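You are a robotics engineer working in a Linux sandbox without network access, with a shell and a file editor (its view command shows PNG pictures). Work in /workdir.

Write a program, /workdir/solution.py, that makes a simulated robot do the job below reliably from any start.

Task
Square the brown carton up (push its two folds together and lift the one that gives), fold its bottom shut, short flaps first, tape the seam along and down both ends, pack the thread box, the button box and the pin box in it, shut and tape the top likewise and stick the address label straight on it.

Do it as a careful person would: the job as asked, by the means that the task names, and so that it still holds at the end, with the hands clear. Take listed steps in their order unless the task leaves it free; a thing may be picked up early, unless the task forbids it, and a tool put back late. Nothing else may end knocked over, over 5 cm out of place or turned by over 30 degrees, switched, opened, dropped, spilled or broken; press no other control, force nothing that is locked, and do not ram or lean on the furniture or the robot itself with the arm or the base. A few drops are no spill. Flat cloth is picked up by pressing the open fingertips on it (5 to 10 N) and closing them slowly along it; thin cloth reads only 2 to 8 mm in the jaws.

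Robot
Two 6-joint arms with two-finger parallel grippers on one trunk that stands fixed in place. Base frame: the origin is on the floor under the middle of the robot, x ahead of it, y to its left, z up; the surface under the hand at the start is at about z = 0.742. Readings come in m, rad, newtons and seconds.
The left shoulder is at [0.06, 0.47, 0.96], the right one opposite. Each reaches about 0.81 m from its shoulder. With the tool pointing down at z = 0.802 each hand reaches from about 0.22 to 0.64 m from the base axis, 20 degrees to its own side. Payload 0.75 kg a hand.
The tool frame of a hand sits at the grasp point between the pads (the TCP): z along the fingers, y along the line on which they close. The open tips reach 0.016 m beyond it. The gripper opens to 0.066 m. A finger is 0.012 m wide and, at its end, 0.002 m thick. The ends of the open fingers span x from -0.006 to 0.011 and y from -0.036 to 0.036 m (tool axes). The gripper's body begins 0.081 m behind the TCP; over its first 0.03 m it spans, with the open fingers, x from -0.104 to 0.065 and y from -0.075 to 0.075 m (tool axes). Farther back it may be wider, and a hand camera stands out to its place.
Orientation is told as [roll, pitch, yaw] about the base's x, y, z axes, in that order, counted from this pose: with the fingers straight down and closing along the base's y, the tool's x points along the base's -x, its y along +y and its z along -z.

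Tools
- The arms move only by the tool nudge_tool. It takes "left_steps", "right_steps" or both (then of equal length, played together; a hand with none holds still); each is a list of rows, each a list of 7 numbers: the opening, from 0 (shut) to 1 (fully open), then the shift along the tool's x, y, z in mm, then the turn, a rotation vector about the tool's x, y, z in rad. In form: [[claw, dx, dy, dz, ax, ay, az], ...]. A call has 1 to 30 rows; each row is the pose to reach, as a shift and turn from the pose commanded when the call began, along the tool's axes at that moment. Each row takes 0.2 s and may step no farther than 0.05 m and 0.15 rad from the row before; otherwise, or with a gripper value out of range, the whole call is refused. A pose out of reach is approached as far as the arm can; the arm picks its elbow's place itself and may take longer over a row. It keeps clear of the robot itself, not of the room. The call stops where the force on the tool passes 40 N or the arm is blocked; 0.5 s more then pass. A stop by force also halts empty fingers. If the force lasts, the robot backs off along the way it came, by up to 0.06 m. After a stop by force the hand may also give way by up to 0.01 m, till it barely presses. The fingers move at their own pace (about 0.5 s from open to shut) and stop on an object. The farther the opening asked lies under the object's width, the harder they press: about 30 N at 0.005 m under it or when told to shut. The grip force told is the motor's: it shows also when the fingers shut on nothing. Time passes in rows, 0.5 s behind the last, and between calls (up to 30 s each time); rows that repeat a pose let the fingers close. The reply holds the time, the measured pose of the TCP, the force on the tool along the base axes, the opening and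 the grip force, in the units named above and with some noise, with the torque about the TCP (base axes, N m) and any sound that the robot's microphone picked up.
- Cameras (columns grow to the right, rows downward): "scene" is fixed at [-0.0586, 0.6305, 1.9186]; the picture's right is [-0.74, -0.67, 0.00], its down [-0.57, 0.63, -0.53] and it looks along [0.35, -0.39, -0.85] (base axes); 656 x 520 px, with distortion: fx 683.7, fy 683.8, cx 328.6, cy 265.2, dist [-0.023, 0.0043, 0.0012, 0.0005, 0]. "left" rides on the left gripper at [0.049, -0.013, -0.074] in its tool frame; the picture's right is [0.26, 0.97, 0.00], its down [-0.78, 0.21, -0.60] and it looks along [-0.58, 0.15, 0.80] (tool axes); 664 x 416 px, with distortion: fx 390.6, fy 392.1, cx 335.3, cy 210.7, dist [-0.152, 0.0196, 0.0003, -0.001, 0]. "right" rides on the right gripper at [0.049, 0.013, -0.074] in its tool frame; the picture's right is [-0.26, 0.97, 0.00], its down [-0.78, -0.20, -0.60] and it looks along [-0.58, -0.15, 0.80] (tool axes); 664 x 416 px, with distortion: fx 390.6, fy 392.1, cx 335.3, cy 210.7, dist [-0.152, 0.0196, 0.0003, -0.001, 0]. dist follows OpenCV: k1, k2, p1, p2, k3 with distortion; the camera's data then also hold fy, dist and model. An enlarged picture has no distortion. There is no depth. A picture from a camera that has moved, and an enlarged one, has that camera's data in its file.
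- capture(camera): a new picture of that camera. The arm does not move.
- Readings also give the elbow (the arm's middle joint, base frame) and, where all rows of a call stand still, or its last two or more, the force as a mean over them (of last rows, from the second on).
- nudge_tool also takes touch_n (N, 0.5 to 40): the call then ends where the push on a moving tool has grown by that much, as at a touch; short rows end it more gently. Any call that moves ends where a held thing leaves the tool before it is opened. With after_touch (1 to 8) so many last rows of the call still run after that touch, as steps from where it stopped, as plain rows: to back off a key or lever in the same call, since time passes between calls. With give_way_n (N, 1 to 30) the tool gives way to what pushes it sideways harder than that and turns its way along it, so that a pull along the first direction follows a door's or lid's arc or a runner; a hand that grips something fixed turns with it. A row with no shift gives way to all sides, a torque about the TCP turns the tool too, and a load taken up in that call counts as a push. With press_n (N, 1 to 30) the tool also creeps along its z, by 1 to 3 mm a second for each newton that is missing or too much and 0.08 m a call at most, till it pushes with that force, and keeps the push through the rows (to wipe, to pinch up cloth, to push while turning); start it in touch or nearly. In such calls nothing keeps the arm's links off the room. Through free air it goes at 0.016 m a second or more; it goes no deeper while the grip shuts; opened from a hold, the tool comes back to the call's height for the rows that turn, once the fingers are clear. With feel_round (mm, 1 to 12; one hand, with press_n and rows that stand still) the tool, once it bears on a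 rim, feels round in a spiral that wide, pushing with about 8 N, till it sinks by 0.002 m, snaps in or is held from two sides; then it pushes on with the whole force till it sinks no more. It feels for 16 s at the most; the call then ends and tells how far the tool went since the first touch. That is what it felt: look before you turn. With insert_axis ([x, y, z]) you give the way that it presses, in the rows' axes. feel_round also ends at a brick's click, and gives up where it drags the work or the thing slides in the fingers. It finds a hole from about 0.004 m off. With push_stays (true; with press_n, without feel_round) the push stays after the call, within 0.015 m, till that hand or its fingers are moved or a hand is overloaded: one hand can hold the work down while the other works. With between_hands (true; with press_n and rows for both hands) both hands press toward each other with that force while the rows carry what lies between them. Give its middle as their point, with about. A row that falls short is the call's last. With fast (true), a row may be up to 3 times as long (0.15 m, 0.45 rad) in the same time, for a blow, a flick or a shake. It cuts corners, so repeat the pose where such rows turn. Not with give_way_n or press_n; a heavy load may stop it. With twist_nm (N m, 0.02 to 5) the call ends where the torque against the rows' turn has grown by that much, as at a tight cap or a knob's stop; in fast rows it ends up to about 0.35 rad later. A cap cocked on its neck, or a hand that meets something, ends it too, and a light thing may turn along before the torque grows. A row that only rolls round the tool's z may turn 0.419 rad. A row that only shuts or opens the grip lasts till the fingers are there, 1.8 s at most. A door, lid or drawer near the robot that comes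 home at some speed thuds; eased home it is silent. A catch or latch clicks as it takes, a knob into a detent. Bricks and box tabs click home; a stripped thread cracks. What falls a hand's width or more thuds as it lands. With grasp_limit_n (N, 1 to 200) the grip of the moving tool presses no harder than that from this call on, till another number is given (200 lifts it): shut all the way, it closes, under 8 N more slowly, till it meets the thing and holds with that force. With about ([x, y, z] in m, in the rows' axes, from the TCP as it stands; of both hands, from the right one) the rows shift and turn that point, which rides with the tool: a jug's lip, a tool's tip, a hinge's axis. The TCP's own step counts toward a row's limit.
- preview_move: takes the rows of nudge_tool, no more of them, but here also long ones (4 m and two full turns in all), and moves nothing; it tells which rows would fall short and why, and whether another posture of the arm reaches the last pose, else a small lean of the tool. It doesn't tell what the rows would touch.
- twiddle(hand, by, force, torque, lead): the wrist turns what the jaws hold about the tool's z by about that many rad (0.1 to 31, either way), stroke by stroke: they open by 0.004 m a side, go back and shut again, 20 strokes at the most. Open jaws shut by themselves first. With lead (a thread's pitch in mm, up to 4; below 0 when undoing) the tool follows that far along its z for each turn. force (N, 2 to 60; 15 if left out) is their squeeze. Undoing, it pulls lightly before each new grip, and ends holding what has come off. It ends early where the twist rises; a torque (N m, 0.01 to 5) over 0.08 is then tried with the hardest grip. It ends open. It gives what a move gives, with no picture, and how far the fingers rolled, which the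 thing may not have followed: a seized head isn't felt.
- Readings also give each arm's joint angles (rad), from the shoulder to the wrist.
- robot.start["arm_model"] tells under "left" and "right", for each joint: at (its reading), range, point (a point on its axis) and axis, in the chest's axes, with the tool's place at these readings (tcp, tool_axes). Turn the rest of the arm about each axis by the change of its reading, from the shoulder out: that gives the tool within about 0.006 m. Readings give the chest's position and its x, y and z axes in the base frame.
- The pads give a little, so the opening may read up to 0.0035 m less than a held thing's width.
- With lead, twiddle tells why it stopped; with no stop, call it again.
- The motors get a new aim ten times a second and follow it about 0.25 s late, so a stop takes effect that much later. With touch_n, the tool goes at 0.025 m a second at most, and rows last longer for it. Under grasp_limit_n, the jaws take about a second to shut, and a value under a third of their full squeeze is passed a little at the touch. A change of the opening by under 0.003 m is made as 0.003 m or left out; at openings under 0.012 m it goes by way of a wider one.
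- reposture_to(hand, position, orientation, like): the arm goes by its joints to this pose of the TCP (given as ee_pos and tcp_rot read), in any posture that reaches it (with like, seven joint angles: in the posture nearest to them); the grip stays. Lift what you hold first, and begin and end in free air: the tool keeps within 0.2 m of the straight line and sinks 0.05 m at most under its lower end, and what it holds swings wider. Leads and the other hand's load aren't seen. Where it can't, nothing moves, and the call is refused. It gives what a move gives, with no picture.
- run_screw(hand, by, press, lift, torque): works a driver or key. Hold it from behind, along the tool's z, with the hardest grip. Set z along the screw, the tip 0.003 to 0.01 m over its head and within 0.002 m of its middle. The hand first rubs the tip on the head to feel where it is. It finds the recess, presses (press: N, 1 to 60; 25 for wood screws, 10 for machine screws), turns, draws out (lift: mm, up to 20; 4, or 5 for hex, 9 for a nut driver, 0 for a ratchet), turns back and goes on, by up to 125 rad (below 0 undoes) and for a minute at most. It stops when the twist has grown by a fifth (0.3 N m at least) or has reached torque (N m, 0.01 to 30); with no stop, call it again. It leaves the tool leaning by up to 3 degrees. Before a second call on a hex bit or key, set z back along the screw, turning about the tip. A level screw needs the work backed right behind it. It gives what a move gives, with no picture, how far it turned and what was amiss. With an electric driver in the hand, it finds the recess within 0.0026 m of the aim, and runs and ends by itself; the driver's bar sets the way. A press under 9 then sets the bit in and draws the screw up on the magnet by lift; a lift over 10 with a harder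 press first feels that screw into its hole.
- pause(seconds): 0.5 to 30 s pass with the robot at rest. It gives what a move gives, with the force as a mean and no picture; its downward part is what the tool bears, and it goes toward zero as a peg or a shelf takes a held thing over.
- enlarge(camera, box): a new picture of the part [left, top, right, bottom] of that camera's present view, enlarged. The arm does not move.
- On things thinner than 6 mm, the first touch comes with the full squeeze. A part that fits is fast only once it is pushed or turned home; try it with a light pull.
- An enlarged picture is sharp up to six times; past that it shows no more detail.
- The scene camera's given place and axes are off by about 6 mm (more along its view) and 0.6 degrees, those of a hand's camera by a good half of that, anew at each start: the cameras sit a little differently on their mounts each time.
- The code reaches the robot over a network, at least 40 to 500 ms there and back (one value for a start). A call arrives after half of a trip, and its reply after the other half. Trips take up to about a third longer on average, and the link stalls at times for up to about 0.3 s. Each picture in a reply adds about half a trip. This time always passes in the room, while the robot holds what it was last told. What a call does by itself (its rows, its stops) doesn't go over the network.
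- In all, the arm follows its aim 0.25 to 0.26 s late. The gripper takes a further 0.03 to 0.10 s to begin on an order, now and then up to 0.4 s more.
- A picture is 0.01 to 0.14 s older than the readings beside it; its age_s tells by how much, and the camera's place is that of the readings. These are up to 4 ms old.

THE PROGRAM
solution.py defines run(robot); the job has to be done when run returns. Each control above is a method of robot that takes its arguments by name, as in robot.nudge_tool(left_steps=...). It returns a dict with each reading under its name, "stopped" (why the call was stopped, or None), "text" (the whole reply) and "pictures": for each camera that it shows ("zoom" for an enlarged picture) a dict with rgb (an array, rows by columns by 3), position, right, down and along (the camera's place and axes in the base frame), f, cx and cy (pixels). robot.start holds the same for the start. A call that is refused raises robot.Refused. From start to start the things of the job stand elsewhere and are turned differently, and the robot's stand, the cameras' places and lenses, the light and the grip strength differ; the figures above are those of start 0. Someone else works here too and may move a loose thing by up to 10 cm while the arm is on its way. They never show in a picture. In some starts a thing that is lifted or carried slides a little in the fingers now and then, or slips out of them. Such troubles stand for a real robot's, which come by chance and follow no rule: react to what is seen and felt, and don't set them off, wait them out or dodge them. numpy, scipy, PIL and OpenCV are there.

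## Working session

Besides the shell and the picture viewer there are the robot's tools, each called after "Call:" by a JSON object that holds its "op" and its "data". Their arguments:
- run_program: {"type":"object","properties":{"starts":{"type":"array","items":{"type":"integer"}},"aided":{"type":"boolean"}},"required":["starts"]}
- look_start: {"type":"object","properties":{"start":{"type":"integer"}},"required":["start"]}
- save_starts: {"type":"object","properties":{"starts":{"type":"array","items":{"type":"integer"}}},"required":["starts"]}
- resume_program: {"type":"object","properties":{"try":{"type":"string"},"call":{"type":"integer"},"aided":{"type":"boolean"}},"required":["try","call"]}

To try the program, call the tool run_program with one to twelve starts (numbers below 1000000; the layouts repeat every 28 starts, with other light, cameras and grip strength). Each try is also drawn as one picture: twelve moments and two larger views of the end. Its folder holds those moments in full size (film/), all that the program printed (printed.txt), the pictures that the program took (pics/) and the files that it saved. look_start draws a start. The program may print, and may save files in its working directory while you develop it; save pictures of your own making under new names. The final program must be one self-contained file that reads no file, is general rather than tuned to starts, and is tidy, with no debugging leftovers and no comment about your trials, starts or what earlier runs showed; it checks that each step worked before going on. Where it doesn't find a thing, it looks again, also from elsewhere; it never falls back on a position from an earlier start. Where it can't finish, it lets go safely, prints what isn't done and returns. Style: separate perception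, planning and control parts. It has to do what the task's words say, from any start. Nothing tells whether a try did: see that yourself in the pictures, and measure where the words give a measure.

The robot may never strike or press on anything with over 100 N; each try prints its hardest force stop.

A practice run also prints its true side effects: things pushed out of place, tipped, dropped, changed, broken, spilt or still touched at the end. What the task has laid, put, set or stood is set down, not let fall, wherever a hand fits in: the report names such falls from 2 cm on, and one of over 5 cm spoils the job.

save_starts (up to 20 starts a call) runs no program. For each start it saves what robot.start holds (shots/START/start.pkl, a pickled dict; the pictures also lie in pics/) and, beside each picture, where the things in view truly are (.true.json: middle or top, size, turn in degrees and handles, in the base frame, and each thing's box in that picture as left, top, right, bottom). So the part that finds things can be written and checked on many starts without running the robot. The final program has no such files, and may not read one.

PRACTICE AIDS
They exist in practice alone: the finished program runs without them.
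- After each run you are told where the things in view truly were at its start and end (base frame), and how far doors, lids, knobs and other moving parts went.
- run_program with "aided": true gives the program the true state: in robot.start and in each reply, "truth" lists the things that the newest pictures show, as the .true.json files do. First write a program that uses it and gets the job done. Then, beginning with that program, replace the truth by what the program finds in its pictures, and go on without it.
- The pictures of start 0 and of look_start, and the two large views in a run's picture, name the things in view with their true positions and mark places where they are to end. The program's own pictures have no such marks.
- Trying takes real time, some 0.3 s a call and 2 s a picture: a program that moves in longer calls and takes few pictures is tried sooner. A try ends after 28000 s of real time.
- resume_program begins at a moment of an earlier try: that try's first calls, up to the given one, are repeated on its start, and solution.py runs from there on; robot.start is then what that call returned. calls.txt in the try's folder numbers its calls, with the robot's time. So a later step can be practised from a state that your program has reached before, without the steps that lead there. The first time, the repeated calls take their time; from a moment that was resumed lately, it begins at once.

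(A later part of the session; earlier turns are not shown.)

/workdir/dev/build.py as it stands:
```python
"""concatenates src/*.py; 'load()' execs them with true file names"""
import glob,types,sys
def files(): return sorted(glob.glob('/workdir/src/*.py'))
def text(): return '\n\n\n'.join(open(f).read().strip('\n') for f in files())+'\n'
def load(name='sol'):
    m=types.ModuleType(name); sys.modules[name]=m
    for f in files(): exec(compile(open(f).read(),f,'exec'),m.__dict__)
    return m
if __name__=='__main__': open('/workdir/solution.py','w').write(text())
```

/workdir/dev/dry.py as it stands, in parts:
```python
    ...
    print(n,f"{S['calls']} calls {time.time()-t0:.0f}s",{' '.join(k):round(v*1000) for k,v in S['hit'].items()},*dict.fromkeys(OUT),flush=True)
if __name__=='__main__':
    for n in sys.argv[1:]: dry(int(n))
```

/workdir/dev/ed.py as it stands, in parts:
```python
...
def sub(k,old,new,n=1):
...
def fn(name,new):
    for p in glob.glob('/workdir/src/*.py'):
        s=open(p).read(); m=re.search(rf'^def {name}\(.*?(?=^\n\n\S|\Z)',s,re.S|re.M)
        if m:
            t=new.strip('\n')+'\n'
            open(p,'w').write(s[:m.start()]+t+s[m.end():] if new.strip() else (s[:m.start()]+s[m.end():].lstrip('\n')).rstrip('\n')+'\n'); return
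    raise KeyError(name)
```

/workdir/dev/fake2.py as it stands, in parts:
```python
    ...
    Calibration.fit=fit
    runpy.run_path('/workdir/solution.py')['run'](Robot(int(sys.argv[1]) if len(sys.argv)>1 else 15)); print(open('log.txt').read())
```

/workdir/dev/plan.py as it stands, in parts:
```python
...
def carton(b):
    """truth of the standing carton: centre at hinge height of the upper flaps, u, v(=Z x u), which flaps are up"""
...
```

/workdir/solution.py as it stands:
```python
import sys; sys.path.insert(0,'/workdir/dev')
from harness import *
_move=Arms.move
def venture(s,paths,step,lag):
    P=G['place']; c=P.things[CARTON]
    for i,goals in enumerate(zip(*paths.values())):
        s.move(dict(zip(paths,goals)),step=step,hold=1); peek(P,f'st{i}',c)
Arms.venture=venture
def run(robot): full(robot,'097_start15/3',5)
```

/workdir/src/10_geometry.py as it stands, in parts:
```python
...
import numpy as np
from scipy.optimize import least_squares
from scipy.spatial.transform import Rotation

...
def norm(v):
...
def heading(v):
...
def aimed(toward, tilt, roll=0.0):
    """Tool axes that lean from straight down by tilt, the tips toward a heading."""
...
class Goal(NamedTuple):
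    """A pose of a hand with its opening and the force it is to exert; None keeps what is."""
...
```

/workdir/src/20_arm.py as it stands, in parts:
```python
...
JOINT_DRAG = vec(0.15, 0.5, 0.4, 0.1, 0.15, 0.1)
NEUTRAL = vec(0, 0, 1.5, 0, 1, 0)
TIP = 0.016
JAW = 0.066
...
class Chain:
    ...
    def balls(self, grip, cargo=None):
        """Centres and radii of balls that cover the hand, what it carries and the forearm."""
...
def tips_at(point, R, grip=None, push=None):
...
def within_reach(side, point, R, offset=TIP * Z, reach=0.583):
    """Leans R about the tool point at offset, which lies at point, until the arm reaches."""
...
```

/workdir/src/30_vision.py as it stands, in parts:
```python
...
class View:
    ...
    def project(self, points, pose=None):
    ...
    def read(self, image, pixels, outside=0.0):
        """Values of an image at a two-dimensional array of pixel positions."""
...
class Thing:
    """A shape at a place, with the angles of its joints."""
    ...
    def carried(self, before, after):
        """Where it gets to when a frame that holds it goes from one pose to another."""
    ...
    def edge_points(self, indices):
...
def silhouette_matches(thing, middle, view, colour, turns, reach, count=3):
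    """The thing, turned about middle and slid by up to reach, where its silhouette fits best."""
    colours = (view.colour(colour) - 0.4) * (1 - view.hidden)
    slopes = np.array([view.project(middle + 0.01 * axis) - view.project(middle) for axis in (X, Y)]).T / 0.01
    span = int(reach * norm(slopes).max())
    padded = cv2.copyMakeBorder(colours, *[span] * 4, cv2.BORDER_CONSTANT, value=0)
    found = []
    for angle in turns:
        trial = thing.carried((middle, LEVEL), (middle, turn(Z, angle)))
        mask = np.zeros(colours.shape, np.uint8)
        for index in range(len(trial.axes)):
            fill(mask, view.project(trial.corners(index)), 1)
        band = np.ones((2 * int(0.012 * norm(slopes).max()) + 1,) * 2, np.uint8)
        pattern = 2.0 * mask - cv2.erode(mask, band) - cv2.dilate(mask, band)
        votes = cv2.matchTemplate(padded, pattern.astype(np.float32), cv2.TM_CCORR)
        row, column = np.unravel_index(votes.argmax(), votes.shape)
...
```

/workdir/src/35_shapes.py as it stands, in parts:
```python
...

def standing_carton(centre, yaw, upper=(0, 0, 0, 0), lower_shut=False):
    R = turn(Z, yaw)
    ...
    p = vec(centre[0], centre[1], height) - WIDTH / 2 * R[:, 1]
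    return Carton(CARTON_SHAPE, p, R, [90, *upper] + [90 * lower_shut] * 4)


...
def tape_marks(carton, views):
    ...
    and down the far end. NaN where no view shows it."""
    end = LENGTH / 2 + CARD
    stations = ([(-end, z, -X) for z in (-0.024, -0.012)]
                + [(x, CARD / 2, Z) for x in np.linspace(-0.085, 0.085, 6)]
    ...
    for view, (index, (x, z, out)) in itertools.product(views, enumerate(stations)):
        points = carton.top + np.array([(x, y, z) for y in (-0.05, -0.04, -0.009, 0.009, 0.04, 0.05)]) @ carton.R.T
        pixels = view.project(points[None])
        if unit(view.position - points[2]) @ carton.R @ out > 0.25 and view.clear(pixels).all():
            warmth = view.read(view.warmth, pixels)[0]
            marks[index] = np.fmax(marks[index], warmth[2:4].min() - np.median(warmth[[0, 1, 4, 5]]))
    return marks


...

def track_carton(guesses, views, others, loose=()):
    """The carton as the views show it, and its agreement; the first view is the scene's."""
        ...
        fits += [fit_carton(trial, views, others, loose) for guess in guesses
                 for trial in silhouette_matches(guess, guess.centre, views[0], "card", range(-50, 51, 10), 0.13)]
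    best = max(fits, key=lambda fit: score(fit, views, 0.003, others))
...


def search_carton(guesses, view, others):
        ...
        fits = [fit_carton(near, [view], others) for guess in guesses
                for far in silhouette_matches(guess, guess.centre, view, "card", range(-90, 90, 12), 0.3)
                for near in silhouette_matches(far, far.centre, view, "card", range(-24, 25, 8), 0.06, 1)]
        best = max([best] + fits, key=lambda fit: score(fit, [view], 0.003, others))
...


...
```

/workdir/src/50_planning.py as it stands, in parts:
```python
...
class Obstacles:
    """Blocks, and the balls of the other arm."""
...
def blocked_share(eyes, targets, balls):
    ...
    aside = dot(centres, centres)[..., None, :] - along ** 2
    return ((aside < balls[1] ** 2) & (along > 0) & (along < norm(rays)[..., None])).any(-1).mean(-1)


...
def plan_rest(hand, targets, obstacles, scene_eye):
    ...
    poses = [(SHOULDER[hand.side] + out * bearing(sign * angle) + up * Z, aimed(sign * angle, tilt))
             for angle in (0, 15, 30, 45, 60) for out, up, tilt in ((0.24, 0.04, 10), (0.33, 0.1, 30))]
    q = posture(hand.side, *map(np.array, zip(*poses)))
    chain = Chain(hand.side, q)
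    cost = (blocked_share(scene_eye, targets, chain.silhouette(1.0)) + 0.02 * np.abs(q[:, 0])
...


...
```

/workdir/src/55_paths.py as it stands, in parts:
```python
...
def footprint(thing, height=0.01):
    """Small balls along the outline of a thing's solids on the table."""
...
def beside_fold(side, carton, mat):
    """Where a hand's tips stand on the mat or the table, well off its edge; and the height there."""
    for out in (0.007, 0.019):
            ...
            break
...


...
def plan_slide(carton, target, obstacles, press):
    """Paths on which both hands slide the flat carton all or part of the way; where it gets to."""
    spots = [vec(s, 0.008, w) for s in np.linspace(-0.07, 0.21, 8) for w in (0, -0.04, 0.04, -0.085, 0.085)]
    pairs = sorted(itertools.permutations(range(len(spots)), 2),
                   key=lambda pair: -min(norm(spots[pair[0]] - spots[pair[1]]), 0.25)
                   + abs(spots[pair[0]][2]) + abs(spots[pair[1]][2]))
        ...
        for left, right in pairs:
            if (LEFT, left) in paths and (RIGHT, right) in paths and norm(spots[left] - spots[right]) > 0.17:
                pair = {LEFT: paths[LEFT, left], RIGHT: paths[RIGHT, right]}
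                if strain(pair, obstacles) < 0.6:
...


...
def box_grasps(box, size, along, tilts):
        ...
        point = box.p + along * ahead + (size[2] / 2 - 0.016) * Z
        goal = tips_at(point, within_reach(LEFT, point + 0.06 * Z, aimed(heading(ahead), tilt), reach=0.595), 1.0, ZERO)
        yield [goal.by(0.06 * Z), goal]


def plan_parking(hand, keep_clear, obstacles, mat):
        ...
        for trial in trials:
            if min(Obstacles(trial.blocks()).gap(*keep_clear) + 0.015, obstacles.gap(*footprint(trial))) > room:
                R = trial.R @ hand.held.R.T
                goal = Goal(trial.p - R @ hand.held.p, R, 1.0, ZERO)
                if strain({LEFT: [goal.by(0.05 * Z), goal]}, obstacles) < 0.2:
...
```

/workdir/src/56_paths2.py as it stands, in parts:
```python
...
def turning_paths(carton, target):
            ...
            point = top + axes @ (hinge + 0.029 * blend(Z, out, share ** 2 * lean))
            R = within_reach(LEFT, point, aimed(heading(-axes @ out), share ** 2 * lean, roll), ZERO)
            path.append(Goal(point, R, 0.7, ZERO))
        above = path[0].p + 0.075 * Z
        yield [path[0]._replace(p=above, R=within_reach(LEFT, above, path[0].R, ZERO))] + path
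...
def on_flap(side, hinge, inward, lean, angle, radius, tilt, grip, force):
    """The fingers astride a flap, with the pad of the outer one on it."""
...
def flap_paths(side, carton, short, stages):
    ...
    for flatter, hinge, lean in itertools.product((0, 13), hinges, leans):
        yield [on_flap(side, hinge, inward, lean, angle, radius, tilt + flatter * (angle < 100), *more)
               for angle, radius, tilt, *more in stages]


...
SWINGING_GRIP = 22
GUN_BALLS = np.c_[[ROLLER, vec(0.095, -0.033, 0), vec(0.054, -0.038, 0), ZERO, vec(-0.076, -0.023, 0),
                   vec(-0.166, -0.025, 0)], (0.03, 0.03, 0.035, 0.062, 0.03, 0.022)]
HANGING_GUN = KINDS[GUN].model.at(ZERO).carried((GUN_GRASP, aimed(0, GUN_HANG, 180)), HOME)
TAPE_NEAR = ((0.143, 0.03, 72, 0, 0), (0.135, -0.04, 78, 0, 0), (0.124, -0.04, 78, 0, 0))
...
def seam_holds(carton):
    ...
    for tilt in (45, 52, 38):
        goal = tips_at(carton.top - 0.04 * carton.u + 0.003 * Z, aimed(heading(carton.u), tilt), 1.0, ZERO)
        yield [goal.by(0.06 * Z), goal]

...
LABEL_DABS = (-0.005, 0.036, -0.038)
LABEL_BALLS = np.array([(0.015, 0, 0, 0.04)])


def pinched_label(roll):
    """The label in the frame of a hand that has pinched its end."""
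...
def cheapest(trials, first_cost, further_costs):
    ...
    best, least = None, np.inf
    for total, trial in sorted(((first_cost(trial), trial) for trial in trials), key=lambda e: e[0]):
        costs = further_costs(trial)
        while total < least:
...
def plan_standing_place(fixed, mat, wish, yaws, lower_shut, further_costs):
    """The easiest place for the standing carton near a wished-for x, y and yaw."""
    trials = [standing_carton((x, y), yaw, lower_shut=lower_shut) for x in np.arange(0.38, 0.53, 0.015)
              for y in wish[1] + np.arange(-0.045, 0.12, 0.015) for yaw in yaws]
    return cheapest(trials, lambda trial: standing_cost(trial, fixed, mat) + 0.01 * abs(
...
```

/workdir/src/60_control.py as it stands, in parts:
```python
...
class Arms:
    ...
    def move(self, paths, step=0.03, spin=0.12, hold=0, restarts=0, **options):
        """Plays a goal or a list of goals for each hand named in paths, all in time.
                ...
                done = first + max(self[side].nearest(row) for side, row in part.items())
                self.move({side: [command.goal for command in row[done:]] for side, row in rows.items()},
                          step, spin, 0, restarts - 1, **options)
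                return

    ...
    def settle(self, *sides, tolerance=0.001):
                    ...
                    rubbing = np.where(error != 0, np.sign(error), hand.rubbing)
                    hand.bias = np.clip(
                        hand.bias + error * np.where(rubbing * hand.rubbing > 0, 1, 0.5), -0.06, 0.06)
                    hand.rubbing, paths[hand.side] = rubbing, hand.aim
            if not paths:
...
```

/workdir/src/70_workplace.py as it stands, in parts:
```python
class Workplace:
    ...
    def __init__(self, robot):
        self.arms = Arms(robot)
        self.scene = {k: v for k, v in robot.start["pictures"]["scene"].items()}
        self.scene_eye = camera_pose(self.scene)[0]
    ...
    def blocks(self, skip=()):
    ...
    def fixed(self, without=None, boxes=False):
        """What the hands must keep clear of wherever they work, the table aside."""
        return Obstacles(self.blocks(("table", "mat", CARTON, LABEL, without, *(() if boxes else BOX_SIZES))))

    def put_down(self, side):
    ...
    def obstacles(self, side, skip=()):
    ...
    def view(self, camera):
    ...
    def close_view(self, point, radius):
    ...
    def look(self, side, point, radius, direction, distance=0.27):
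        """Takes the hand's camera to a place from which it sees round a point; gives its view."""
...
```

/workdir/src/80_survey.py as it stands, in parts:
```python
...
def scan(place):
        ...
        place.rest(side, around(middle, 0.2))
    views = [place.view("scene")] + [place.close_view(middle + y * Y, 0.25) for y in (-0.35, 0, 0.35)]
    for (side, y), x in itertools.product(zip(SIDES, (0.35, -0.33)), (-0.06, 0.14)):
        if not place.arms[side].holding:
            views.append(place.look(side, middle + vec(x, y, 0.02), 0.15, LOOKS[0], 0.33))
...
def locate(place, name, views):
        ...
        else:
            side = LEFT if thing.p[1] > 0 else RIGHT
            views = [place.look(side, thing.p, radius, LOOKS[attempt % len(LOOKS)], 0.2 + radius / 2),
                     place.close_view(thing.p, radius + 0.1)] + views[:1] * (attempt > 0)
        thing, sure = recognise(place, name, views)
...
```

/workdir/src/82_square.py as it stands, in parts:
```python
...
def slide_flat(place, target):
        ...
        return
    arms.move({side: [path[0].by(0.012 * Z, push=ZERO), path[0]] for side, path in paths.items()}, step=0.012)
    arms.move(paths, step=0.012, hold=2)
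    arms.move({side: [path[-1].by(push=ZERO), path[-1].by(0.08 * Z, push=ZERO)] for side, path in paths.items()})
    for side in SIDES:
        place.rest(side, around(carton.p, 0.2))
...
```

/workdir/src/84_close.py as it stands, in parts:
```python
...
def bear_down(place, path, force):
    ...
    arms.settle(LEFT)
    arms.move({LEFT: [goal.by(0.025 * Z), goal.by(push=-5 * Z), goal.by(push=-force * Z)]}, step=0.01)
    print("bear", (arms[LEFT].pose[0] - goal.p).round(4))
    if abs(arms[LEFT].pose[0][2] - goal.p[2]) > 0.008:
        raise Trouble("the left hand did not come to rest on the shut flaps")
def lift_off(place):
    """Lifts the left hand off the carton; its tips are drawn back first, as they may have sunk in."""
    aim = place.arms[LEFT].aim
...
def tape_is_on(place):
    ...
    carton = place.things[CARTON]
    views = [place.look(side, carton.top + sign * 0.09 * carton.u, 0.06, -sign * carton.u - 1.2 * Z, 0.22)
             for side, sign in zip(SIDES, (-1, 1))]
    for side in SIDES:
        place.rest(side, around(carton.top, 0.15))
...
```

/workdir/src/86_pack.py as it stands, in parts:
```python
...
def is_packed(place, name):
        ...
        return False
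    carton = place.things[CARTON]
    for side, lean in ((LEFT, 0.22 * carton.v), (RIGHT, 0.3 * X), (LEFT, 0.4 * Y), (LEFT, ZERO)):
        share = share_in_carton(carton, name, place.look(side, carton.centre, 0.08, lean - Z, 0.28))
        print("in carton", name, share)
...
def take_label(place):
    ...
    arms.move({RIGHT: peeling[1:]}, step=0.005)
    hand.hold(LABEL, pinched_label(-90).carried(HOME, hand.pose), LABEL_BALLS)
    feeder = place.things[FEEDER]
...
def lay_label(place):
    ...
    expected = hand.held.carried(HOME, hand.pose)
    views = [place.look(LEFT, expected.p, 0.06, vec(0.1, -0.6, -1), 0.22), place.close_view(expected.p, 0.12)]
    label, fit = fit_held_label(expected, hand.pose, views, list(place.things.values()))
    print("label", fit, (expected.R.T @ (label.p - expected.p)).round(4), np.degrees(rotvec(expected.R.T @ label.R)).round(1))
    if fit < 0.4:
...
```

```bash
cd /workdir && cat dev/harness.py; cat dev/S
```

```text
"""dev wrapper: logs, stores every shot with truth, checkpoints. solution.py: from harness import *; def run(robot): play(robot,[steps],ckpt)"""
import sys,os,io,pickle,time,traceback; sys.path.insert(0,'/workdir/dev')
import build; sol=build.load()
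from sol import *
np.set_printoptions(precision=4,suppress=True,linewidth=220)
LOG=None; G=dict(n=0,truth={},t0=time.time(),place=None)
def log(*a):
    global LOG
    LOG=LOG or open('log.txt','a',buffering=1); print(f"[{G['n']}]",*a,file=LOG)
sol.print=log
def shapes():
    d={k:v for k,v in vars(sol).items() if isinstance(v,Shape)}; d.update(BOX_SHAPES); return d
def dump(o,f):
    ids={id(v):k for k,v in shapes().items()}
    class P(pickle.Pickler):
        def persistent_id(s,x): return 'robot' if isinstance(x,Proxy) else ids.get(id(x)) if isinstance(x,Shape) else None
    P(f).dump(o)
def undump(f,robot=None):
    class U(pickle.Unpickler):
        def persistent_load(s,k): return robot if k=='robot' else shapes()[k]
    return U(f).load()
class Proxy:
    def __init__(s,r): s.r=r; s.start=r.start; s.Refused=r.Refused; G['truth']={t['name']:t for t in r.start.get('truth',[])}
    def __getattr__(s,name):
        if name.startswith('__'): raise AttributeError(name)
        def f(**k):
            try: r=getattr(s.r,name)(**k)
            except s.Refused as e: log('REFUSED',name,str(e)[:150]); raise
            G['n']+=1
            if 'time_s' in r: G['last']=r
            if r.get('pictures'): G['seen']={t['name']:t for t in r.get('truth',[])}; G['truth'].update(G['seen'])
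            if r.get('stopped') or 'out of reach' in r.get('text',''): log('!!',r.get('stopped') or [l for l in r['text'].split('\n') if 'out of reach' in l][0][:170])
            if r.get('heard'): log('heard',r['heard'])
            return r
        return f
_shoot=Workplace.shoot
def shoot(s,camera,box=None):
    sh=_shoot(s,camera,box); pic=dict(sh.picture); pic['rgb']=cv2.imencode('.png',pic['rgb'])[1]
    with open('shots.pkl','ab') as f: dump(dict(n=G['n'],shot=sh._replace(picture=pic),truth=G.get('seen',{}),things=dict(s.things),hands={h:s.arms[h].pose for h in SIDES}),f)
    return sh
Workplace.shoot=shoot
def load_shots(run):
    out=[]; f=open(f'/workdir/runs/{run}/shots.pkl','rb')
    while True:
        try: d=undump(f)
        except EOFError: return out
        out.append(d)
def decoded(d): return d['shot']._replace(picture=dict(d['shot'].picture,rgb=cv2.imdecode(d['shot'].picture['rgb'],1)))
def save(place,name):
    with open(name+'.pkl','wb') as f: dump((G['n'],G['truth'],place),f)
    log('CKPT',name,f"t={G.get('last',{}).get('time_s',0):.0f} real={time.time()-G['t0']:.0f} cpu={time.process_time():.0f}")
def restore(path,robot=None):
    G['n'],G['truth'],place=undump(open(f'/workdir/runs/{path}.pkl','rb'),robot); return place
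def show(place,tag='',*hs):
    o=tag
    for h in hs or SIDES:
        H=place.arms[h]; p,R=H.pose; o+=f" |{h[0]} {(p*1000).round().astype(int)} e{np.round((p-H.aim.p)*1000).astype(int)} r{np.round(np.degrees(rotvec(R@H.aim.R.T))).astype(int)} F{H.force.round().astype(int)} g{H.opening*1000:.0f}"
    log(o)
def play(robot,steps,ckpt=None):
    r=Proxy(robot); place=restore(ckpt,r) if ckpt else Workplace(r); G['place']=place
    if ckpt:
        was=[place.arms[h].read[0] for h in SIDES]; place.arms._note(robot.start)
        if max(norm(place.arms[h].read[0]-w) for h,w in zip(SIDES,was))>.012: log('REPLAY DIVERGED'); return
    for i,s in enumerate(steps):
        try: s(place)
        except Trouble as e: log('TROUBLE',s.__name__,e,[f'{f.name}:{f.lineno}' for f in traceback.extract_tb(e.__traceback__)][1:]); save(place,'trouble'); return
        except Exception: log(traceback.format_exc()[-1200:]); return
        save(place,G.get('names',{}).get(i,s.__name__))
def truth_things():
    import layouts; return layouts.from_truth(G['truth'])
def joints(tag=''):
    T=G.get('seen',{}); c=T.get('brown carton')
    log('   true',tag,' '.join(f"{''.join(w[0] if w!='back' else 'K' for w in n.split()[2:])}={t['now']:.0f}" for n,t in sorted(T.items()) if 'now' in t and 'carton' in n and abs(t['now'])>.9 and 'back wall' not in n),(c['centre'],c['yaw'],c['tilt']) if c else '')
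def errors(place):
    T=G['truth']; o=''
    for k,n,off,da in ((CARTON,'brown carton',ZERO,0),(GUN,'blue tape gun',vec(.037,.0075,0),0),(FEEDER,'address label',ZERO,90),*((b,b,ZERO,0) for b in BOX_SIZES)):
        if k in place.things and n in T:
            t=place.things[k]; o+=f" {k.split()[0]} {((t.p-vec(*T[n]['centre'])-turn(Z,T[n]['yaw'])@off)*1000).round().astype(int)[:2]}{wrap(heading(t.R[:,0])-T[n]['yaw']-da,KINDS[k].period):.0f}"
    log('   errors',o)

def true_carton():
    T=G['truth']; W=[vec(*T[k]['centre']) for k in ('brown carton','brown carton back wall') if k in T]; return (np.mean(W,0).round(3),T['brown carton']['yaw'])
_track=sol.track
def track(*a,**k):
    r=_track(*a,**k); joints(str(true_carton())); return r
sol.track=track
def named(name,f): g=lambda p:f(p); g.__name__=name; return g

def true_gun():
    t=G.get('seen',{}).get('blue tape gun'); return t
_roll=sol.roll
def roll(place,stages,hold=0):
    r=_roll(place,stages,hold); spy(place,stages[-1]); return r
sol.roll=roll
def spy(place,tag):
    c=place.things[CARTON]; H=place.arms[RIGHT]; o=''
    if G.get('spy'):
        place.shoot_closely(H.point(),.1); g=H.held.carried(HOME,H.pose); T=G['seen']
        if 'blue tape gun' in T: t=gun_truth(T['blue tape gun'],g.R); o=f"true {(c.R.T@(t.point(ROLLER)-c.top)*1000).round()} rot {np.degrees(rotvec(g.R.T@t.R)).round(1)} {T.get('brown carton',{}).get('centre')}"
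    log('  roll',tag,'at',(c.R.T@(H.point()-c.top)*1000).round(),o,'F',(c.R.T@H.force).round(),'g',round(H.opening*1000,1),'q2',H.q[2].round(2))
_settle=Arms.settle
def settle(s,*sides,**k):
    n=G['n']; e0=[(s[h].point()-s[h].point(s[h].aim[:2]))*1000 for h in sides]; _settle(s,*sides,**k)
    if G.get('spy'): log('  settle',G['n']-n,[(a.round(),((s[h].point()-s[h].point(s[h].aim[:2]))*1000).round()) for a,h in zip(e0,sides)])
Arms.settle=settle
def gun_truth(t,R):
    c=vec(*t['centre']); h=vec(*t['handles'][0])-c
    def f(x):
        Q=rot(x)@R; g=Q[:,0]
        return np.r_[(Q@[-.094,-.0175,0]-h)/.001,(Q[2,2]-np.cos(np.radians(t['tilt'])))/.01,g@turn(Z,t['yaw'])[:,1]/.01,x/.5]
    Q=rot(least_squares(f,np.zeros(3)).x)@R; return Thing(GUN_SHAPE,c+Q@vec(.037,.0075,0),Q)
_send=Arms._send
def send(s,rows,options):
    before={h:s[h].read_q.copy() for h in rows}
    try: _send(s,rows,options)
    except Trouble as e: show(G['place'],'STOP '+str(e)[:40],*rows); raise
    finally: note_move(s,rows,options,before)
def note_move(s,rows,options,before):
    with open('moves.pkl','ab') as f:
        for h,row in rows.items():
            H=s[h]; qs=[nearest_form(posture(h,c.p,c.R),H.read_q) for c in row[-3:]]
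            pickle.dump(dict(n=G['n'],side=h,sent=qs,read=H.read_q,before=before[h],rub=H.rubbing,load=H.load,centre=H.load_centre,push=H.aim.push,bias=H.bias,step=H.in_step,opt=bool(options),off=H.offsets,aim=H.aimed_q),f)
Arms._send=send

ALL=[named(f'{i}',s) for i,(s,_) in enumerate(STEPS)]
def full(robot,ckpt=None,upto=99): play(robot,ALL[int(ckpt.split('/')[1])+1 if ckpt else 0:upto],ckpt)
def peek(place,tag,c):
    place.shoot_closely(c.top,.2); T=G['seen']; o=f'{tag}'
    for s in SIDES:
        H=place.arms[s]; o+=f" |{s[0]} {(c.R.T@(H.tips-c.top)*1000).round().astype(int)} lag{(c.R.T@(H.pose[0]-H.aim.p)*1000).round().astype(int)} F{(c.R.T@H.force).round().astype(int)} g{H.opening*1000:.0f}"
    W=[vec(*T[k]['centre']) for k in ('brown carton','brown carton back wall') if k in T]
    if len(W)==2: o+=f" carton {(c.R.T@(np.mean(W,0)-c.centre)*1000).round().astype(int)}"
    log(o,' '.join(f"{''.join(w[0] if w!='back' else 'K' for w in n.split()[2:])}={t['now']:.0f}" for n,t in sorted(T.items()) if 'now' in t and 'flap' in n and abs(t['now'])>.9))
#!/bin/bash
# S RUN [grep -v extra]: compact summary of all starts of a run
for d in runs/$1_start*; do echo "== $(basename $d) $(grep CKPT $d/log.txt | tail -1)"; grep 'Trying\|TROUBLE\|!!\|thud\|Error\|REFUSED\|NOT\|DIVERGED\|MOVED\|WRONG\|label on' $d/log.txt | sed 's/np.float64//g; s/; the commanded pose is now the measured one//' | cut -c1-170 | tail -${2:-8}; done
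```

```bash
cd /workdir && cat > /tmp/e1.py <<'EOF'
import sys; sys.path.insert(0,'/workdir/dev')
from ed import *
sub('10','from scipy.optimize import least_squares\n','')
fn('slope','')
sub('20','NEUTRAL = vec(0, 0, 1.5, 0, 1, 0)\n','')
sub('30','''    slopes = np.array([view.project(middle + 0.01 * axis) - view.project(middle) for axis in (X, Y)]).T / 0.01
''','''    slopes = (view.project(middle + 0.01 * LEVEL[:2]) - view.project(middle)).T / 0.01
''')
sub('35','''        points = carton.top + np.array([(x, y, z) for y in (-0.05, -0.04, -0.009, 0.009, 0.04, 0.05)]) @ carton.R.T
''','''        points = carton.top + np.array([(x, y, z) for y in across]) @ carton.R.T
''')
sub('35','''    end = LENGTH / 2 + CARD
    stations''','''    end, across = LENGTH / 2 + CARD, (-0.05, -0.04, -0.009, 0.009, 0.04, 0.05)
    stations''')
sub('35','''            marks[index] = np.fmax(marks[index], warmth[2:4].min() - np.median(warmth[[0, 1, 4, 5]]))
''','''            middle, sides = warmth[2:4].min(), np.median(warmth[[0, 1, 4, 5]])
            marks[index] = np.fmax(marks[index], middle - sides)
''')
sub('35','''def track_carton(''','''def carton_matches(guess, view, turns, reach, count=3):
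    return silhouette_matches(guess, guess.centre, view, "card", turns, reach, count)


def track_carton(''')
sub('35','''silhouette_matches(guess, guess.centre, views[0], "card", range(-50, 51, 10), 0.13)''','''carton_matches(guess, views[0], range(-50, 51, 10), 0.13)''')
sub('35','''silhouette_matches(guess, guess.centre, view, "card", range(-90, 90, 12), 0.3)''','''carton_matches(guess, view, range(-90, 90, 12), 0.3)''')
sub('35','''silhouette_matches(far, far.centre, view, "card", range(-24, 25, 8), 0.06, 1)''','''carton_matches(far, view, range(-24, 25, 8), 0.06, 1)''')
sub('50','''    return ((aside < balls[1] ** 2) & (along > 0) & (along < norm(rays)[..., None])).any(-1).mean(-1)
''','''    hidden = (aside < balls[1] ** 2) & (along > 0) & (along < norm(rays)[..., None])
    return hidden.any(-1).mean(-1)
''')
sub('50','''             for angle in (0, 15, 30, 45, 60) for out, up, tilt in ((0.24, 0.04, 10), (0.33, 0.1, 30))]
''','''             for angle in (0, 15, 30, 45, 60)
             for out, up, tilt in ((0.24, 0.04, 10), (0.33, 0.1, 30))]
''')
sub('55','''"""Where a hand's tips stand on the mat or the table, well off its edge; and the height there."""''','''"""Where a hand's tips stand on the mat or the table, well off its edge; the height there."""''')
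sub('55','''    spots = [vec(s, 0.008, w) for s in np.linspace(-0.07, 0.21, 8) for w in (0, -0.04, 0.04, -0.085, 0.085)]
''','''    spots = [vec(s, 0.008, w) for s in np.linspace(-0.07, 0.21, 8)
             for w in (0, -0.04, 0.04, -0.085, 0.085)]
''')
sub('55','''            if (LEFT, left) in paths and (RIGHT, right) in paths and norm(spots[left] - spots[right]) > 0.17:
''','''            if ((LEFT, left) in paths and (RIGHT, right) in paths
                    and norm(spots[left] - spots[right]) > 0.17):
''')
sub('55','''        goal = tips_at(point, within_reach(LEFT, point + 0.06 * Z, aimed(heading(ahead), tilt), reach=0.595), 1.0, ZERO)
''','''        R = within_reach(LEFT, point + 0.06 * Z, aimed(heading(ahead), tilt), reach=0.595)
        goal = tips_at(point, R, 1.0, ZERO)
''')
sub('55','''            if min(Obstacles(trial.blocks()).gap(*keep_clear) + 0.015, obstacles.gap(*footprint(trial))) > room:
''','''            if min(Obstacles(trial.blocks()).gap(*keep_clear) + 0.015,
                   obstacles.gap(*footprint(trial))) > room:
''')
sub('56','''            R = within_reach(LEFT, point, aimed(heading(-axes @ out), share ** 2 * lean, roll), ZERO)
            path.append(Goal(point, R, 0.7, ZERO))
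''','''            R = aimed(heading(-axes @ out), share ** 2 * lean, roll)
            path.append(Goal(point, within_reach(LEFT, point, R, ZERO), 0.7, ZERO))
''')
sub('56','''        yield [on_flap(side, hinge, inward, lean, angle, radius, tilt + flatter * (angle < 100), *more)
               for angle, radius, tilt, *more in stages]
''','''        yield [on_flap(side, hinge, inward, lean, angle, radius, tilt + flatter * (angle < 100),
                       grip, force) for angle, radius, tilt, grip, force in stages]
''')
sub('56','''GUN_BALLS = np.c_[[ROLLER, vec(0.095, -0.033, 0), vec(0.054, -0.038, 0), ZERO, vec(-0.076, -0.023, 0),
                   vec(-0.166, -0.025, 0)], (0.03, 0.03, 0.035, 0.062, 0.03, 0.022)]
''','''GUN_BALLS = np.array([(*ROLLER, 0.03), (0.095, -0.033, 0, 0.03), (0.054, -0.038, 0, 0.035),
                      (0, 0, 0, 0.062), (-0.076, -0.023, 0, 0.03), (-0.166, -0.025, 0, 0.022)])
''')
sub('56','''        goal = tips_at(carton.top - 0.04 * carton.u + 0.003 * Z, aimed(heading(carton.u), tilt), 1.0, ZERO)
''','''        point = carton.top - 0.04 * carton.u + 0.003 * Z
        goal = tips_at(point, aimed(heading(carton.u), tilt), 1.0, ZERO)
''')
fn('pinched_label','')
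sub('56','''LABEL_BALLS = np.array([(0.015, 0, 0, 0.04)])
''','''LABEL_BALLS = np.array([(0.015, 0, 0, 0.04)])
PINCHED_LABEL = Thing(LABEL_SHAPE, -LABEL_PINCH, LEVEL).carried(
    tips_at(ZERO, aimed(0, 90, -90))[:2], HOME)
''')
sub('56','pinched_label(-90)','PINCHED_LABEL'); sub('86','pinched_label(-90)','PINCHED_LABEL')
sub('56','''    for total, trial in sorted(((first_cost(trial), trial) for trial in trials), key=lambda e: e[0]):
''','''    for total, trial in sorted(zip(map(first_cost, trials), trials), key=lambda entry: entry[0]):
''')
sub('56','''    trials = [standing_carton((x, y), yaw, lower_shut=lower_shut) for x in np.arange(0.38, 0.53, 0.015)
''','''    trials = [standing_carton((x, y), yaw, lower_shut) for x in np.arange(0.38, 0.53, 0.015)
''')
sub('35','def standing_carton(centre, yaw, upper=(0, 0, 0, 0), lower_shut=False):','def standing_carton(centre, yaw, lower_shut=False):')
sub('35','[90, *upper] + [90 * lower_shut] * 4','[90] + [0] * 4 + [90 * lower_shut] * 4')
sub('60','''                self.move({side: [command.goal for command in row[done:]] for side, row in rows.items()},
                          step, spin, 0, restarts - 1, **options)
''','''                rest = {side: [c.goal for c in row[done:]] for side, row in rows.items()}
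                self.move(rest, step, spin, 0, restarts - 1, **options)
''')
sub('60','''                    hand.bias = np.clip(
                        hand.bias + error * np.where(rubbing * hand.rubbing > 0, 1, 0.5), -0.06, 0.06)
''','''                    share = np.where(rubbing * hand.rubbing > 0, 1, 0.5)
                    hand.bias = np.clip(hand.bias + share * error, -0.06, 0.06)
''')
sub('70','''        return Obstacles(self.blocks(("table", "mat", CARTON, LABEL, without, *(() if boxes else BOX_SIZES))))
''','''        ignored = () if boxes else tuple(BOX_SIZES)
        return Obstacles(self.blocks(("table", "mat", CARTON, LABEL, without) + ignored))
''')
sub('70','{k: v for k, v in robot.start["pictures"]["scene"].items()}','dict(robot.start["pictures"]["scene"])')
sub('80','''    views = [place.view("scene")] + [place.close_view(middle + y * Y, 0.25) for y in (-0.35, 0, 0.35)]
''','''    views = [place.view("scene")]
    views += [place.close_view(middle + y * Y, 0.25) for y in (-0.35, 0, 0.35)]
''')
sub('80','''            side = LEFT if thing.p[1] > 0 else RIGHT
            views = [place.look(side, thing.p, radius, LOOKS[attempt % len(LOOKS)], 0.2 + radius / 2),
''','''            side, direction = LEFT if thing.p[1] > 0 else RIGHT, LOOKS[attempt % len(LOOKS)]
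            views = [place.look(side, thing.p, radius, direction, 0.2 + radius / 2),
''')
sub('82','''    carton = place.things[CARTON]
    return [place.close_view(carton.edge_points(slice(None)).mean(0), radius)] + [place.view(side) for side in SIDES]
''','''    middle = place.things[CARTON].edge_points(slice(None)).mean(0)
    return [place.close_view(middle, radius)] + [place.view(side) for side in SIDES]
''')
sub('82','''    arms.move({side: [path[0].by(0.012 * Z, push=ZERO), path[0]] for side, path in paths.items()}, step=0.012)
''','''    arms.move({side: [path[0].by(0.012 * Z, push=ZERO), path[0]] for side, path in paths.items()},
              step=0.012)
''')
sub('82','''    arms.move({side: [path[-1].by(push=ZERO), path[-1].by(0.08 * Z, push=ZERO)] for side, path in paths.items()})
''','''    arms.move({side: [path[-1].by(up * Z, push=ZERO) for up in (0, 0.08)]
               for side, path in paths.items()})
''')
sub('84','''    arms.move({LEFT: [goal.by(0.025 * Z), goal.by(push=-5 * Z), goal.by(push=-force * Z)]}, step=0.01)
''','''    arms.move({LEFT: [goal.by(0.025 * Z), goal.by(push=-5 * Z), goal.by(push=-force * Z)]},
              step=0.01)
''')
sub('84','"""Lifts the left hand off the carton; its tips are drawn back first, as they may have sunk in."""','"""Lifts the left hand off the carton, drawing its tips back first as they may have sunk in."""')
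sub('84','''    views = [place.look(side, carton.top + sign * 0.09 * carton.u, 0.06, -sign * carton.u - 1.2 * Z, 0.22)
             for side, sign in zip(SIDES, (-1, 1))]
''','''    views = [place.look(side, carton.top + 0.09 * out, 0.06, -out - 1.2 * Z, 0.22)
             for side, out in zip(SIDES, (-carton.u, carton.u))]
''')
sub('86','''    views = [place.look(LEFT, expected.p, 0.06, vec(0.1, -0.6, -1), 0.22), place.close_view(expected.p, 0.12)]
''','''    views = [place.look(LEFT, expected.p, 0.06, vec(0.1, -0.6, -1), 0.22),
             place.close_view(expected.p, 0.12)]
''')
EOF
python3 /tmp/e1.py
sed -i 's/^from sol import \*$/from sol import *\nfrom scipy.optimize import least_squares/' dev/harness.py
cat > dev/build.py <<'EOF'
"""concatenates src/*.py; 'load()' execs them with true file names; the final text has no dev prints"""
import glob,types,sys,re
def files(): return sorted(glob.glob('/workdir/src/*.py'))
def text(): return '\n\n\n'.join(open(f).read().strip('\n') for f in files())+'\n'
def final(): return re.sub(r'^ +print\("[a-z ]+", .*\n','',text(),flags=re.M)
def load(name='sol'):
    m=types.ModuleType(name); sys.modules[name]=m
    for f in files(): exec(compile(open(f).read(),f,'exec'),m.__dict__)
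    return m
if __name__=='__main__': open('/workdir/solution.py','w').write(final())
EOF
grep -n "standing_carton(" dev/*.py | grep -v "^dev/exp" | head; python3 dev/names.py; python3 dev/build.py; awk 'length>100' solution.py; grep -n "print(" solution.py; wc solution.py; python3 -m pyflakes solution.py 2>&1 | head
```

```text
unused ['run']
1363:def footprint(thing, height=0.01):
1459:    cost += ramp(fixed.gap(*footprint(carton)), 0.025, 0) ** 2
1482:        if cost < least and min(fixed.gap(*footprint(glide(carton, trial, share)))
1520:    swept = [footprint(glide(carton, target, share)) for share in np.linspace(0, 1, 9)]
1556:                   obstacles.gap(*footprint(trial))) > room:
1701:                 if obstacles.gap(*footprint(gun.at(gun.p + pull * inward))) > 0.015), 0.0)
1727:        gap = min(obstacles.gap(*footprint(swung(gun, share * angle))) for share in (0.4, 0.7, 1))
1883:    points, radii = footprint(carton)
3144:            print(f"Trying again, as {trouble}.")
3285:            set_box_down(place, footprint(place.things[CARTON]))
3292:        print(f"A hand still holds something, as {trouble}.")
3312:            print(f"Stopped, as {trouble}. Not done: {left}.")
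  3313  17589 148434 solution.py
python3.13: No module named pyflakes
```

```bash
cd /workdir && timeout 570 dev/D
```

```text
0 316 calls 25s {}  [view], others, 30) for view in views))
        ~~~~~~~~~^^^^^^^^^^^^^^^^^^^^^^^^^^
  File "/workdir/src/30_vision.py", line 306, in agreement
    values = evidence(thing, views, 0.003, others)
  File "/workdir/src/30_vision.py", line 297, in evidence
    return np.concatenate([Outline(thing, view, others).evidence(width) for view in views])
                           ~~~~~~~^^^^^^^^^^^^^^^^^^^^^
  File "/workdir/src/30_vision.py", line 224, in __init__
    rays = unit(points - view.position)
                         ^^^^^^^^^^^^^
AttributeError: 'NoneType' object has no attribute 'position'

2 304 calls 19s {'roll arms': -7}  [view], others, 30) for view in views))
        ~~~~~~~~~^^^^^^^^^^^^^^^^^^^^^^^^^^
  File "/workdir/src/30_vision.py", line 306, in agreement
    values = evidence(thing, views, 0.003, others)
  File "/workdir/src/30_vision.py", line 297, in evidence
    return np.concatenate([Outline(thing, view, others).evidence(width) for view in views])
                           ~~~~~~~^^^^^^^^^^^^^^^^^^^^^
  File "/workdir/src/30_vision.py", line 224, in __init__
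    rays = unit(points - view.position)
                         ^^^^^^^^^^^^^
AttributeError: 'NoneType' object has no attribute 'position'

4 299 calls 23s {'roll arms': -7}  [view], others, 30) for view in views))
        ~~~~~~~~~^^^^^^^^^^^^^^^^^^^^^^^^^^
  File "/workdir/src/30_vision.py", line 306, in agreement
    values = evidence(thing, views, 0.003, others)
  File "/workdir/src/30_vision.py", line 297, in evidence
    return np.concatenate([Outline(thing, view, others).evidence(width) for view in views])
                           ~~~~~~~^^^^^^^^^^^^^^^^^^^^^
  File "/workdir/src/30_vision.py", line 224, in __init__
    rays = unit(points - view.position)
                         ^^^^^^^^^^^^^
AttributeError: 'NoneType' object has no attribute 'position'

6 305 calls 33s {}  [view], others, 30) for view in views))
        ~~~~~~~~~^^^^^^^^^^^^^^^^^^^^^^^^^^
  File "/workdir/src/30_vision.py", line 306, in agreement
    values = evidence(thing, views, 0.003, others)
```

```bash
cd /workdir && grep -n "sol\.[a-zA-Z_.]*=" dev/dry.py | cut -c1-200
```

```text
5:OUT=[]; sol.print=lambda *a:OUT.append(' '.join(map(str,a))) if str(a[0])[:4] in('Tryi','Stop') else None
33:sol.search_carton=sol.track_carton=lambda g,*a:(g[0],.8); sol.best_fit=lambda t,*a:(t[0],.8); sol.share_in_carton=lambda *a:1; sol.tape_marks=lambda *a:np.ones(10)
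```

Call:
{"op": "run_program", "data": {"starts": [30,31,32,33,34,35,36,37,39,42,45,47]}}

```text
start 30: the program ran to its end; ended at 1252 s after 579 calls; force stops 0; side effects: none; picture: runs/099_start30/film.png
truly, at the start (base frame, m): brown carton middle [0.421, 0.041, 0.744], turned -80.0 degrees; thread box middle [0.337, 0.316, 0.757], turned -84.0 degrees; brown carton inside top [0.38, 0.033, 0.815], turned -80.0 degrees; button box middle [0.55, 0.294, 0.756], turned 119.0 degrees; pin box middle [0.445, 0.33, 0.753], turned -145.0 degrees; address label middle [0.318, -0.278, 0.815], turned -110.0 degrees; brown carton back bottom flap middle [0.363, -0.112, 0.753], turned to 0.0 degrees (shut 90.0, open 0.0); brown carton back wall middle [0.445, -0.097, 0.753], turned to 178.0 degrees (shut 90.0, open 0.0); brown carton front bottom flap middle [0.339, 0.026, 0.744], turned to 0.0 degrees (shut 90.0, open 0.0); brown carton left bottom flap middle [0.337, 0.057, 0.75], turned to 0.0 degrees (shut 90.0, open 0.0); label feeder middle [0.349, -0.29, 0.777], turned -110.0 degrees; brown carton left wall middle [0.416, 0.07, 0.75], turned to 2.0 degrees (shut 90.0, open 0.0); brown carton back top flap middle [0.528, -0.083, 0.753], turned to 0.0 degrees (shut 90.0, open 0.0); brown carton left top flap middle [0.495, 0.084, 0.75], turned to 0.0 degrees (shut 90.0, open 0.0); brown carton front top flap middle [0.504, 0.055, 0.744], turned to 0.0 degrees (shut 90.0, open 0.0); blue tape gun middle [0.59, -0.372, 0.769], turned 73.0 degrees
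truly, at the end (base frame, m): brown carton middle [0.432, 0.0, 0.792], turned -25.0 degrees; address label middle [0.419, -0.038, 0.842], turned -115.0 degrees; label feeder middle [0.349, -0.29, 0.777], turned -110.0 degrees; blue tape gun middle [0.598, -0.372, 0.769], turned 71.0 degrees; brown carton back wall middle [0.371, -0.13, 0.792], turned to 90.1 degrees (shut 90.0, open 0.0); brown carton back top flap middle [0.386, -0.098, 0.84], turned to 90.2 degrees (shut 90.0, open 0.0); brown carton right top flap middle [0.461, -0.093, 0.836], turned to 90.0 degrees (shut 90.0, open 0.0)
truly, parts that move: brown carton back bottom flap turns from 90 (shut) to 0 (open) degrees: 0 at the start, -0.1 to 90.4 on the way, 90 at the end; brown carton back wall turns from 90 (shut) to 0 (open) degrees: 178 at the start, 45 to 178 on the way, 90.1 at the end; brown carton front bottom flap turns from 90 (shut) to 0 (open) degrees: 0 at the start, -0.1 to 90.3 on the way, 90 at the end; brown carton left bottom flap turns from 90 (shut) to 0 (open) degrees: 0 at the start, 0 to 144.1 on the way, 89.7 at the end; brown carton left wall turns from 90 (shut) to 0 (open) degrees: 2 at the start, 2 to 135 on the way, 89.9 at the end; brown carton back top flap turns from 90 (shut) to 0 (open) degrees: 0 at the start, 0 to 90.3 on the way, 90.2 at the end; brown carton left top flap turns from 90 (shut) to 0 (open) degrees: 0 at the start, -1 to 139.7 on the way, 90 at the end; brown carton front top flap turns from 90 (shut) to 0 (open) degrees: 0 at the start, -1.7 to 90.3 on the way, 90.3 at the end

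start 31: the program ran to its end; ended at 1427 s after 744 calls; force stops 0; side effects: none; picture: runs/099_start31/film.png
truly, at the start (base frame, m): brown carton middle [0.391, 0.113, 0.744], turned -76.0 degrees; thread box middle [0.336, 0.301, 0.757], turned 171.0 degrees; brown carton inside top [0.351, 0.102, 0.815], turned -76.0 degrees; button box middle [0.583, 0.303, 0.756], turned -103.0 degrees; pin box middle [0.357, 0.404, 0.753], turned 62.0 degrees; address label middle [0.32, -0.25, 0.815], turned -89.0 degrees; brown carton back bottom flap middle [0.344, -0.043, 0.753], turned to 0.0 degrees (shut 90.0, open 0.0); brown carton back wall middle [0.426, -0.023, 0.753], turned to 178.0 degrees (shut 90.0, open 0.0); brown carton front bottom flap middle [0.31, 0.092, 0.744], turned to 0.0 degrees (shut 90.0, open 0.0); brown carton back top flap middle [0.507, -0.002, 0.753], turned to 0.0 degrees (shut 90.0, open 0.0); brown carton left bottom flap middle [0.307, 0.122, 0.75], turned to 0.0 degrees (shut 90.0, open 0.0); label feeder middle [0.353, -0.249, 0.777], turned -89.0 degrees; brown carton left wall middle [0.384, 0.142, 0.75], turned to 2.0 degrees (shut 90.0, open 0.0); brown carton front top flap middle [0.473, 0.133, 0.744], turned to 0.0 degrees (shut 90.0, open 0.0); brown carton left top flap middle [0.462, 0.162, 0.75], turned to 0.0 degrees (shut 90.0, open 0.0); blue tape gun middle [0.546, -0.357, 0.769], turned 97.0 degrees
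truly, at the end (base frame, m): brown carton middle [0.434, -0.006, 0.792], turned -28.0 degrees; address label middle [0.416, -0.04, 0.842], turned -118.0 degrees; blue tape gun middle [0.548, -0.352, 0.769], turned 97.0 degrees; cuff block middle [0.635, -0.72, 0.753], turned -8.0 degrees; label feeder middle [0.354, -0.249, 0.777], turned -89.0 degrees; facing block middle [0.61, -0.804, 0.753], turned -60.0 degrees; sleeve block middle [0.709, -0.79, 0.753], turned -76.0 degrees; brown carton right wall middle [0.49, -0.116, 0.792], turned to 90.5 degrees (shut 90.0, open 0.0); brown carton back wall middle [0.366, -0.132, 0.792], turned to 89.5 degrees (shut 90.0, open 0.0); brown carton back top flap middle [0.382, -0.101, 0.84], turned to 90.2 degrees (shut 90.0, open 0.0); skirt block middle [0.577, -0.9, 0.753], turned 84.0 degrees
truly, parts that move: brown carton back bottom flap turns from 90 (shut) to 0 (open) degrees: 0 at the start, -0.7 to 90.3 on the way, 90 at the end; brown carton back wall turns from 90 (shut) to 0 (open) degrees: 178 at the start, 45 to 178 on the way, 89.5 at the end; brown carton front bottom flap turns from 90 (shut) to 0 (open) degrees: 0 at the start, -0.2 to 90.3 on the way, 90 at the end; brown carton back top flap turns from 90 (shut) to 0 (open) degrees: 0 at the start, -0.9 to 90.3 on the way, 90.2 at the end; brown carton left bottom flap turns from 90 (shut) to 0 (open) degrees: 0 at the start, 0 to 144.3 on the way, 89.8 at the end; brown carton left wall turns from 90 (shut) to 0 (open) degrees: 2 at the start, 2 to 135 on the way, 90.5 at the end; brown carton front top flap turns from 90 (shut) to 0 (open) degrees: 0 at the start, -0.7 to 90.3 on the way, 90.3 at the end; brown carton left top flap turns from 90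 (shut) to 0 (open) degrees: 0 at the start, -0.8 to 139.7 on the way, 90 at the end
Trying again, as the right hand cannot reach [ 0.376 -0.251  0.777].
Trying again, as the right hand cannot reach [ 0.377 -0.252  0.777].
Trying again, as the right hand cannot reach [ 0.377 -0.252  0.777].
Trying again, as the right hand cannot reach [ 0.377 -0.252  0.777].
Trying again, as the right hand cannot reach [ 0.377 -0.252  0.777].
Trying again, as the right hand cannot reach [ 0.377 -0.252  0.777].
Stopped, as the right hand cannot reach [ 0.377 -0.252  0.777]. Not done: tidying up.

start 32: the program ran to its end; ended at 1242 s after 604 calls; force stops 0; side effects: none; picture: runs/099_start32/film.png
truly, at the start (base frame, m): brown carton middle [0.466, 0.036, 0.744], turned -82.0 degrees; thread box middle [0.488, 0.397, 0.757], turned 72.0 degrees; brown carton inside top [0.424, 0.031, 0.815], turned -82.0 degrees; button box middle [0.475, 0.237, 0.756], turned 97.0 degrees; pin box middle [0.607, 0.308, 0.753], turned 127.0 degrees; address label middle [0.385, -0.329, 0.815], turned -86.0 degrees; brown carton back bottom flap middle [0.401, -0.113, 0.753], turned to 0.0 degrees (shut 90.0, open 0.0); brown carton front bottom flap middle [0.383, 0.025, 0.744], turned to 0.0 degrees (shut 90.0, open 0.0); brown carton right bottom flap middle [0.409, -0.143, 0.746], turned to -0.0 degrees (shut 90.0, open 0.0); brown carton left bottom flap middle [0.383, 0.056, 0.75], turned to 0.0 degrees (shut 90.0, open 0.0); brown carton back wall middle [0.484, -0.102, 0.753], turned to 178.0 degrees (shut 90.0, open 0.0); brown carton left wall middle [0.462, 0.066, 0.75], turned to 2.0 degrees (shut 90.0, open 0.0); brown carton right wall middle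 [0.488, -0.132, 0.746], turned to 2.0 degrees (shut 90.0, open 0.0); brown carton left top flap middle [0.541, 0.077, 0.75], turned to 0.0 degrees (shut 90.0, open 0.0); label feeder middle [0.418, -0.327, 0.777], turned -86.0 degrees; brown carton front top flap middle [0.549, 0.047, 0.744], turned to 0.0 degrees (shut 90.0, open 0.0)
truly, at the end (base frame, m): brown carton middle [0.494, -0.017, 0.792], turned -26.0 degrees; address label middle [0.481, -0.052, 0.842], turned -116.0 degrees; label feeder middle [0.418, -0.327, 0.777], turned -86.0 degrees; brown carton back wall middle [0.431, -0.146, 0.792], turned to 90.4 degrees (shut 90.0, open 0.0); brown carton back top flap middle [0.447, -0.114, 0.84], turned to 90.2 degrees (shut 90.0, open 0.0); blue tape gun middle [0.637, -0.356, 0.769], turned 88.0 degrees
truly, parts that move: brown carton back bottom flap turns from 90 (shut) to 0 (open) degrees: 0 at the start, -0.6 to 90.4 on the way, 90 at the end; brown carton front bottom flap turns from 90 (shut) to 0 (open) degrees: 0 at the start, -0.1 to 90.3 on the way, 90 at the end; brown carton right bottom flap turns from 90 (shut) to 0 (open) degrees: -0 at the start, -0 to 142.1 on the way, 89.7 at the end; brown carton left bottom flap turns from 90 (shut) to 0 (open) degrees: 0 at the start, 0 to 144 on the way, 89.7 at the end; brown carton back wall turns from 90 (shut) to 0 (open) degrees: 178 at the start, 45 to 178 on the way, 90.4 at the end; brown carton left wall turns from 90 (shut) to 0 (open) degrees: 2 at the start, 2 to 135 on the way, 89.6 at the end; brown carton right wall turns from 90 (shut) to 0 (open) degrees: 2 at the start, 2 to 135 on the way, 89.6 at the end; brown carton left top flap turns from 90 (shut) to 0 (open)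 degrees: 0 at the start, -4.3 to 139.7 on the way, 90 at the end

start 33: the program ran to its end; ended at 1251 s after 612 calls; force stops 0; side effects: none; picture: runs/099_start33/film.png
truly, at the start (base frame, m): brown carton middle [0.474, 0.098, 0.744], turned -89.0 degrees; thread box middle [0.363, 0.42, 0.757], turned -123.0 degrees; brown carton inside top [0.432, 0.097, 0.815], turned -89.0 degrees; button box middle [0.522, 0.374, 0.756], turned -177.0 degrees; pin box middle [0.364, 0.3, 0.753], turned 126.0 degrees; address label middle [0.351, -0.284, 0.815], turned -70.0 degrees; brown carton back bottom flap middle [0.391, -0.043, 0.753], turned to 0.0 degrees (shut 90.0, open 0.0); brown carton front bottom flap middle [0.39, 0.097, 0.744], turned to 0.0 degrees (shut 90.0, open 0.0); brown carton left bottom flap middle [0.394, 0.127, 0.75], turned to 0.0 degrees (shut 90.0, open 0.0); brown carton back wall middle [0.475, -0.042, 0.753], turned to 178.0 degrees (shut 90.0, open 0.0); brown carton left wall middle [0.473, 0.128, 0.75], turned to 2.0 degrees (shut 90.0, open 0.0); label feeder middle [0.382, -0.273, 0.777], turned -70.0 degrees; brown carton back top flap middle [0.559, -0.042, 0.753], turned to 0.0 degrees (shut 90.0, open 0.0); brown carton left top flap middle [0.553, 0.128, 0.75], turned to 0.0 degrees (shut 90.0, open 0.0); brown carton front top flap middle [0.558, 0.098, 0.744], turned to 0.0 degrees (shut 90.0, open 0.0)
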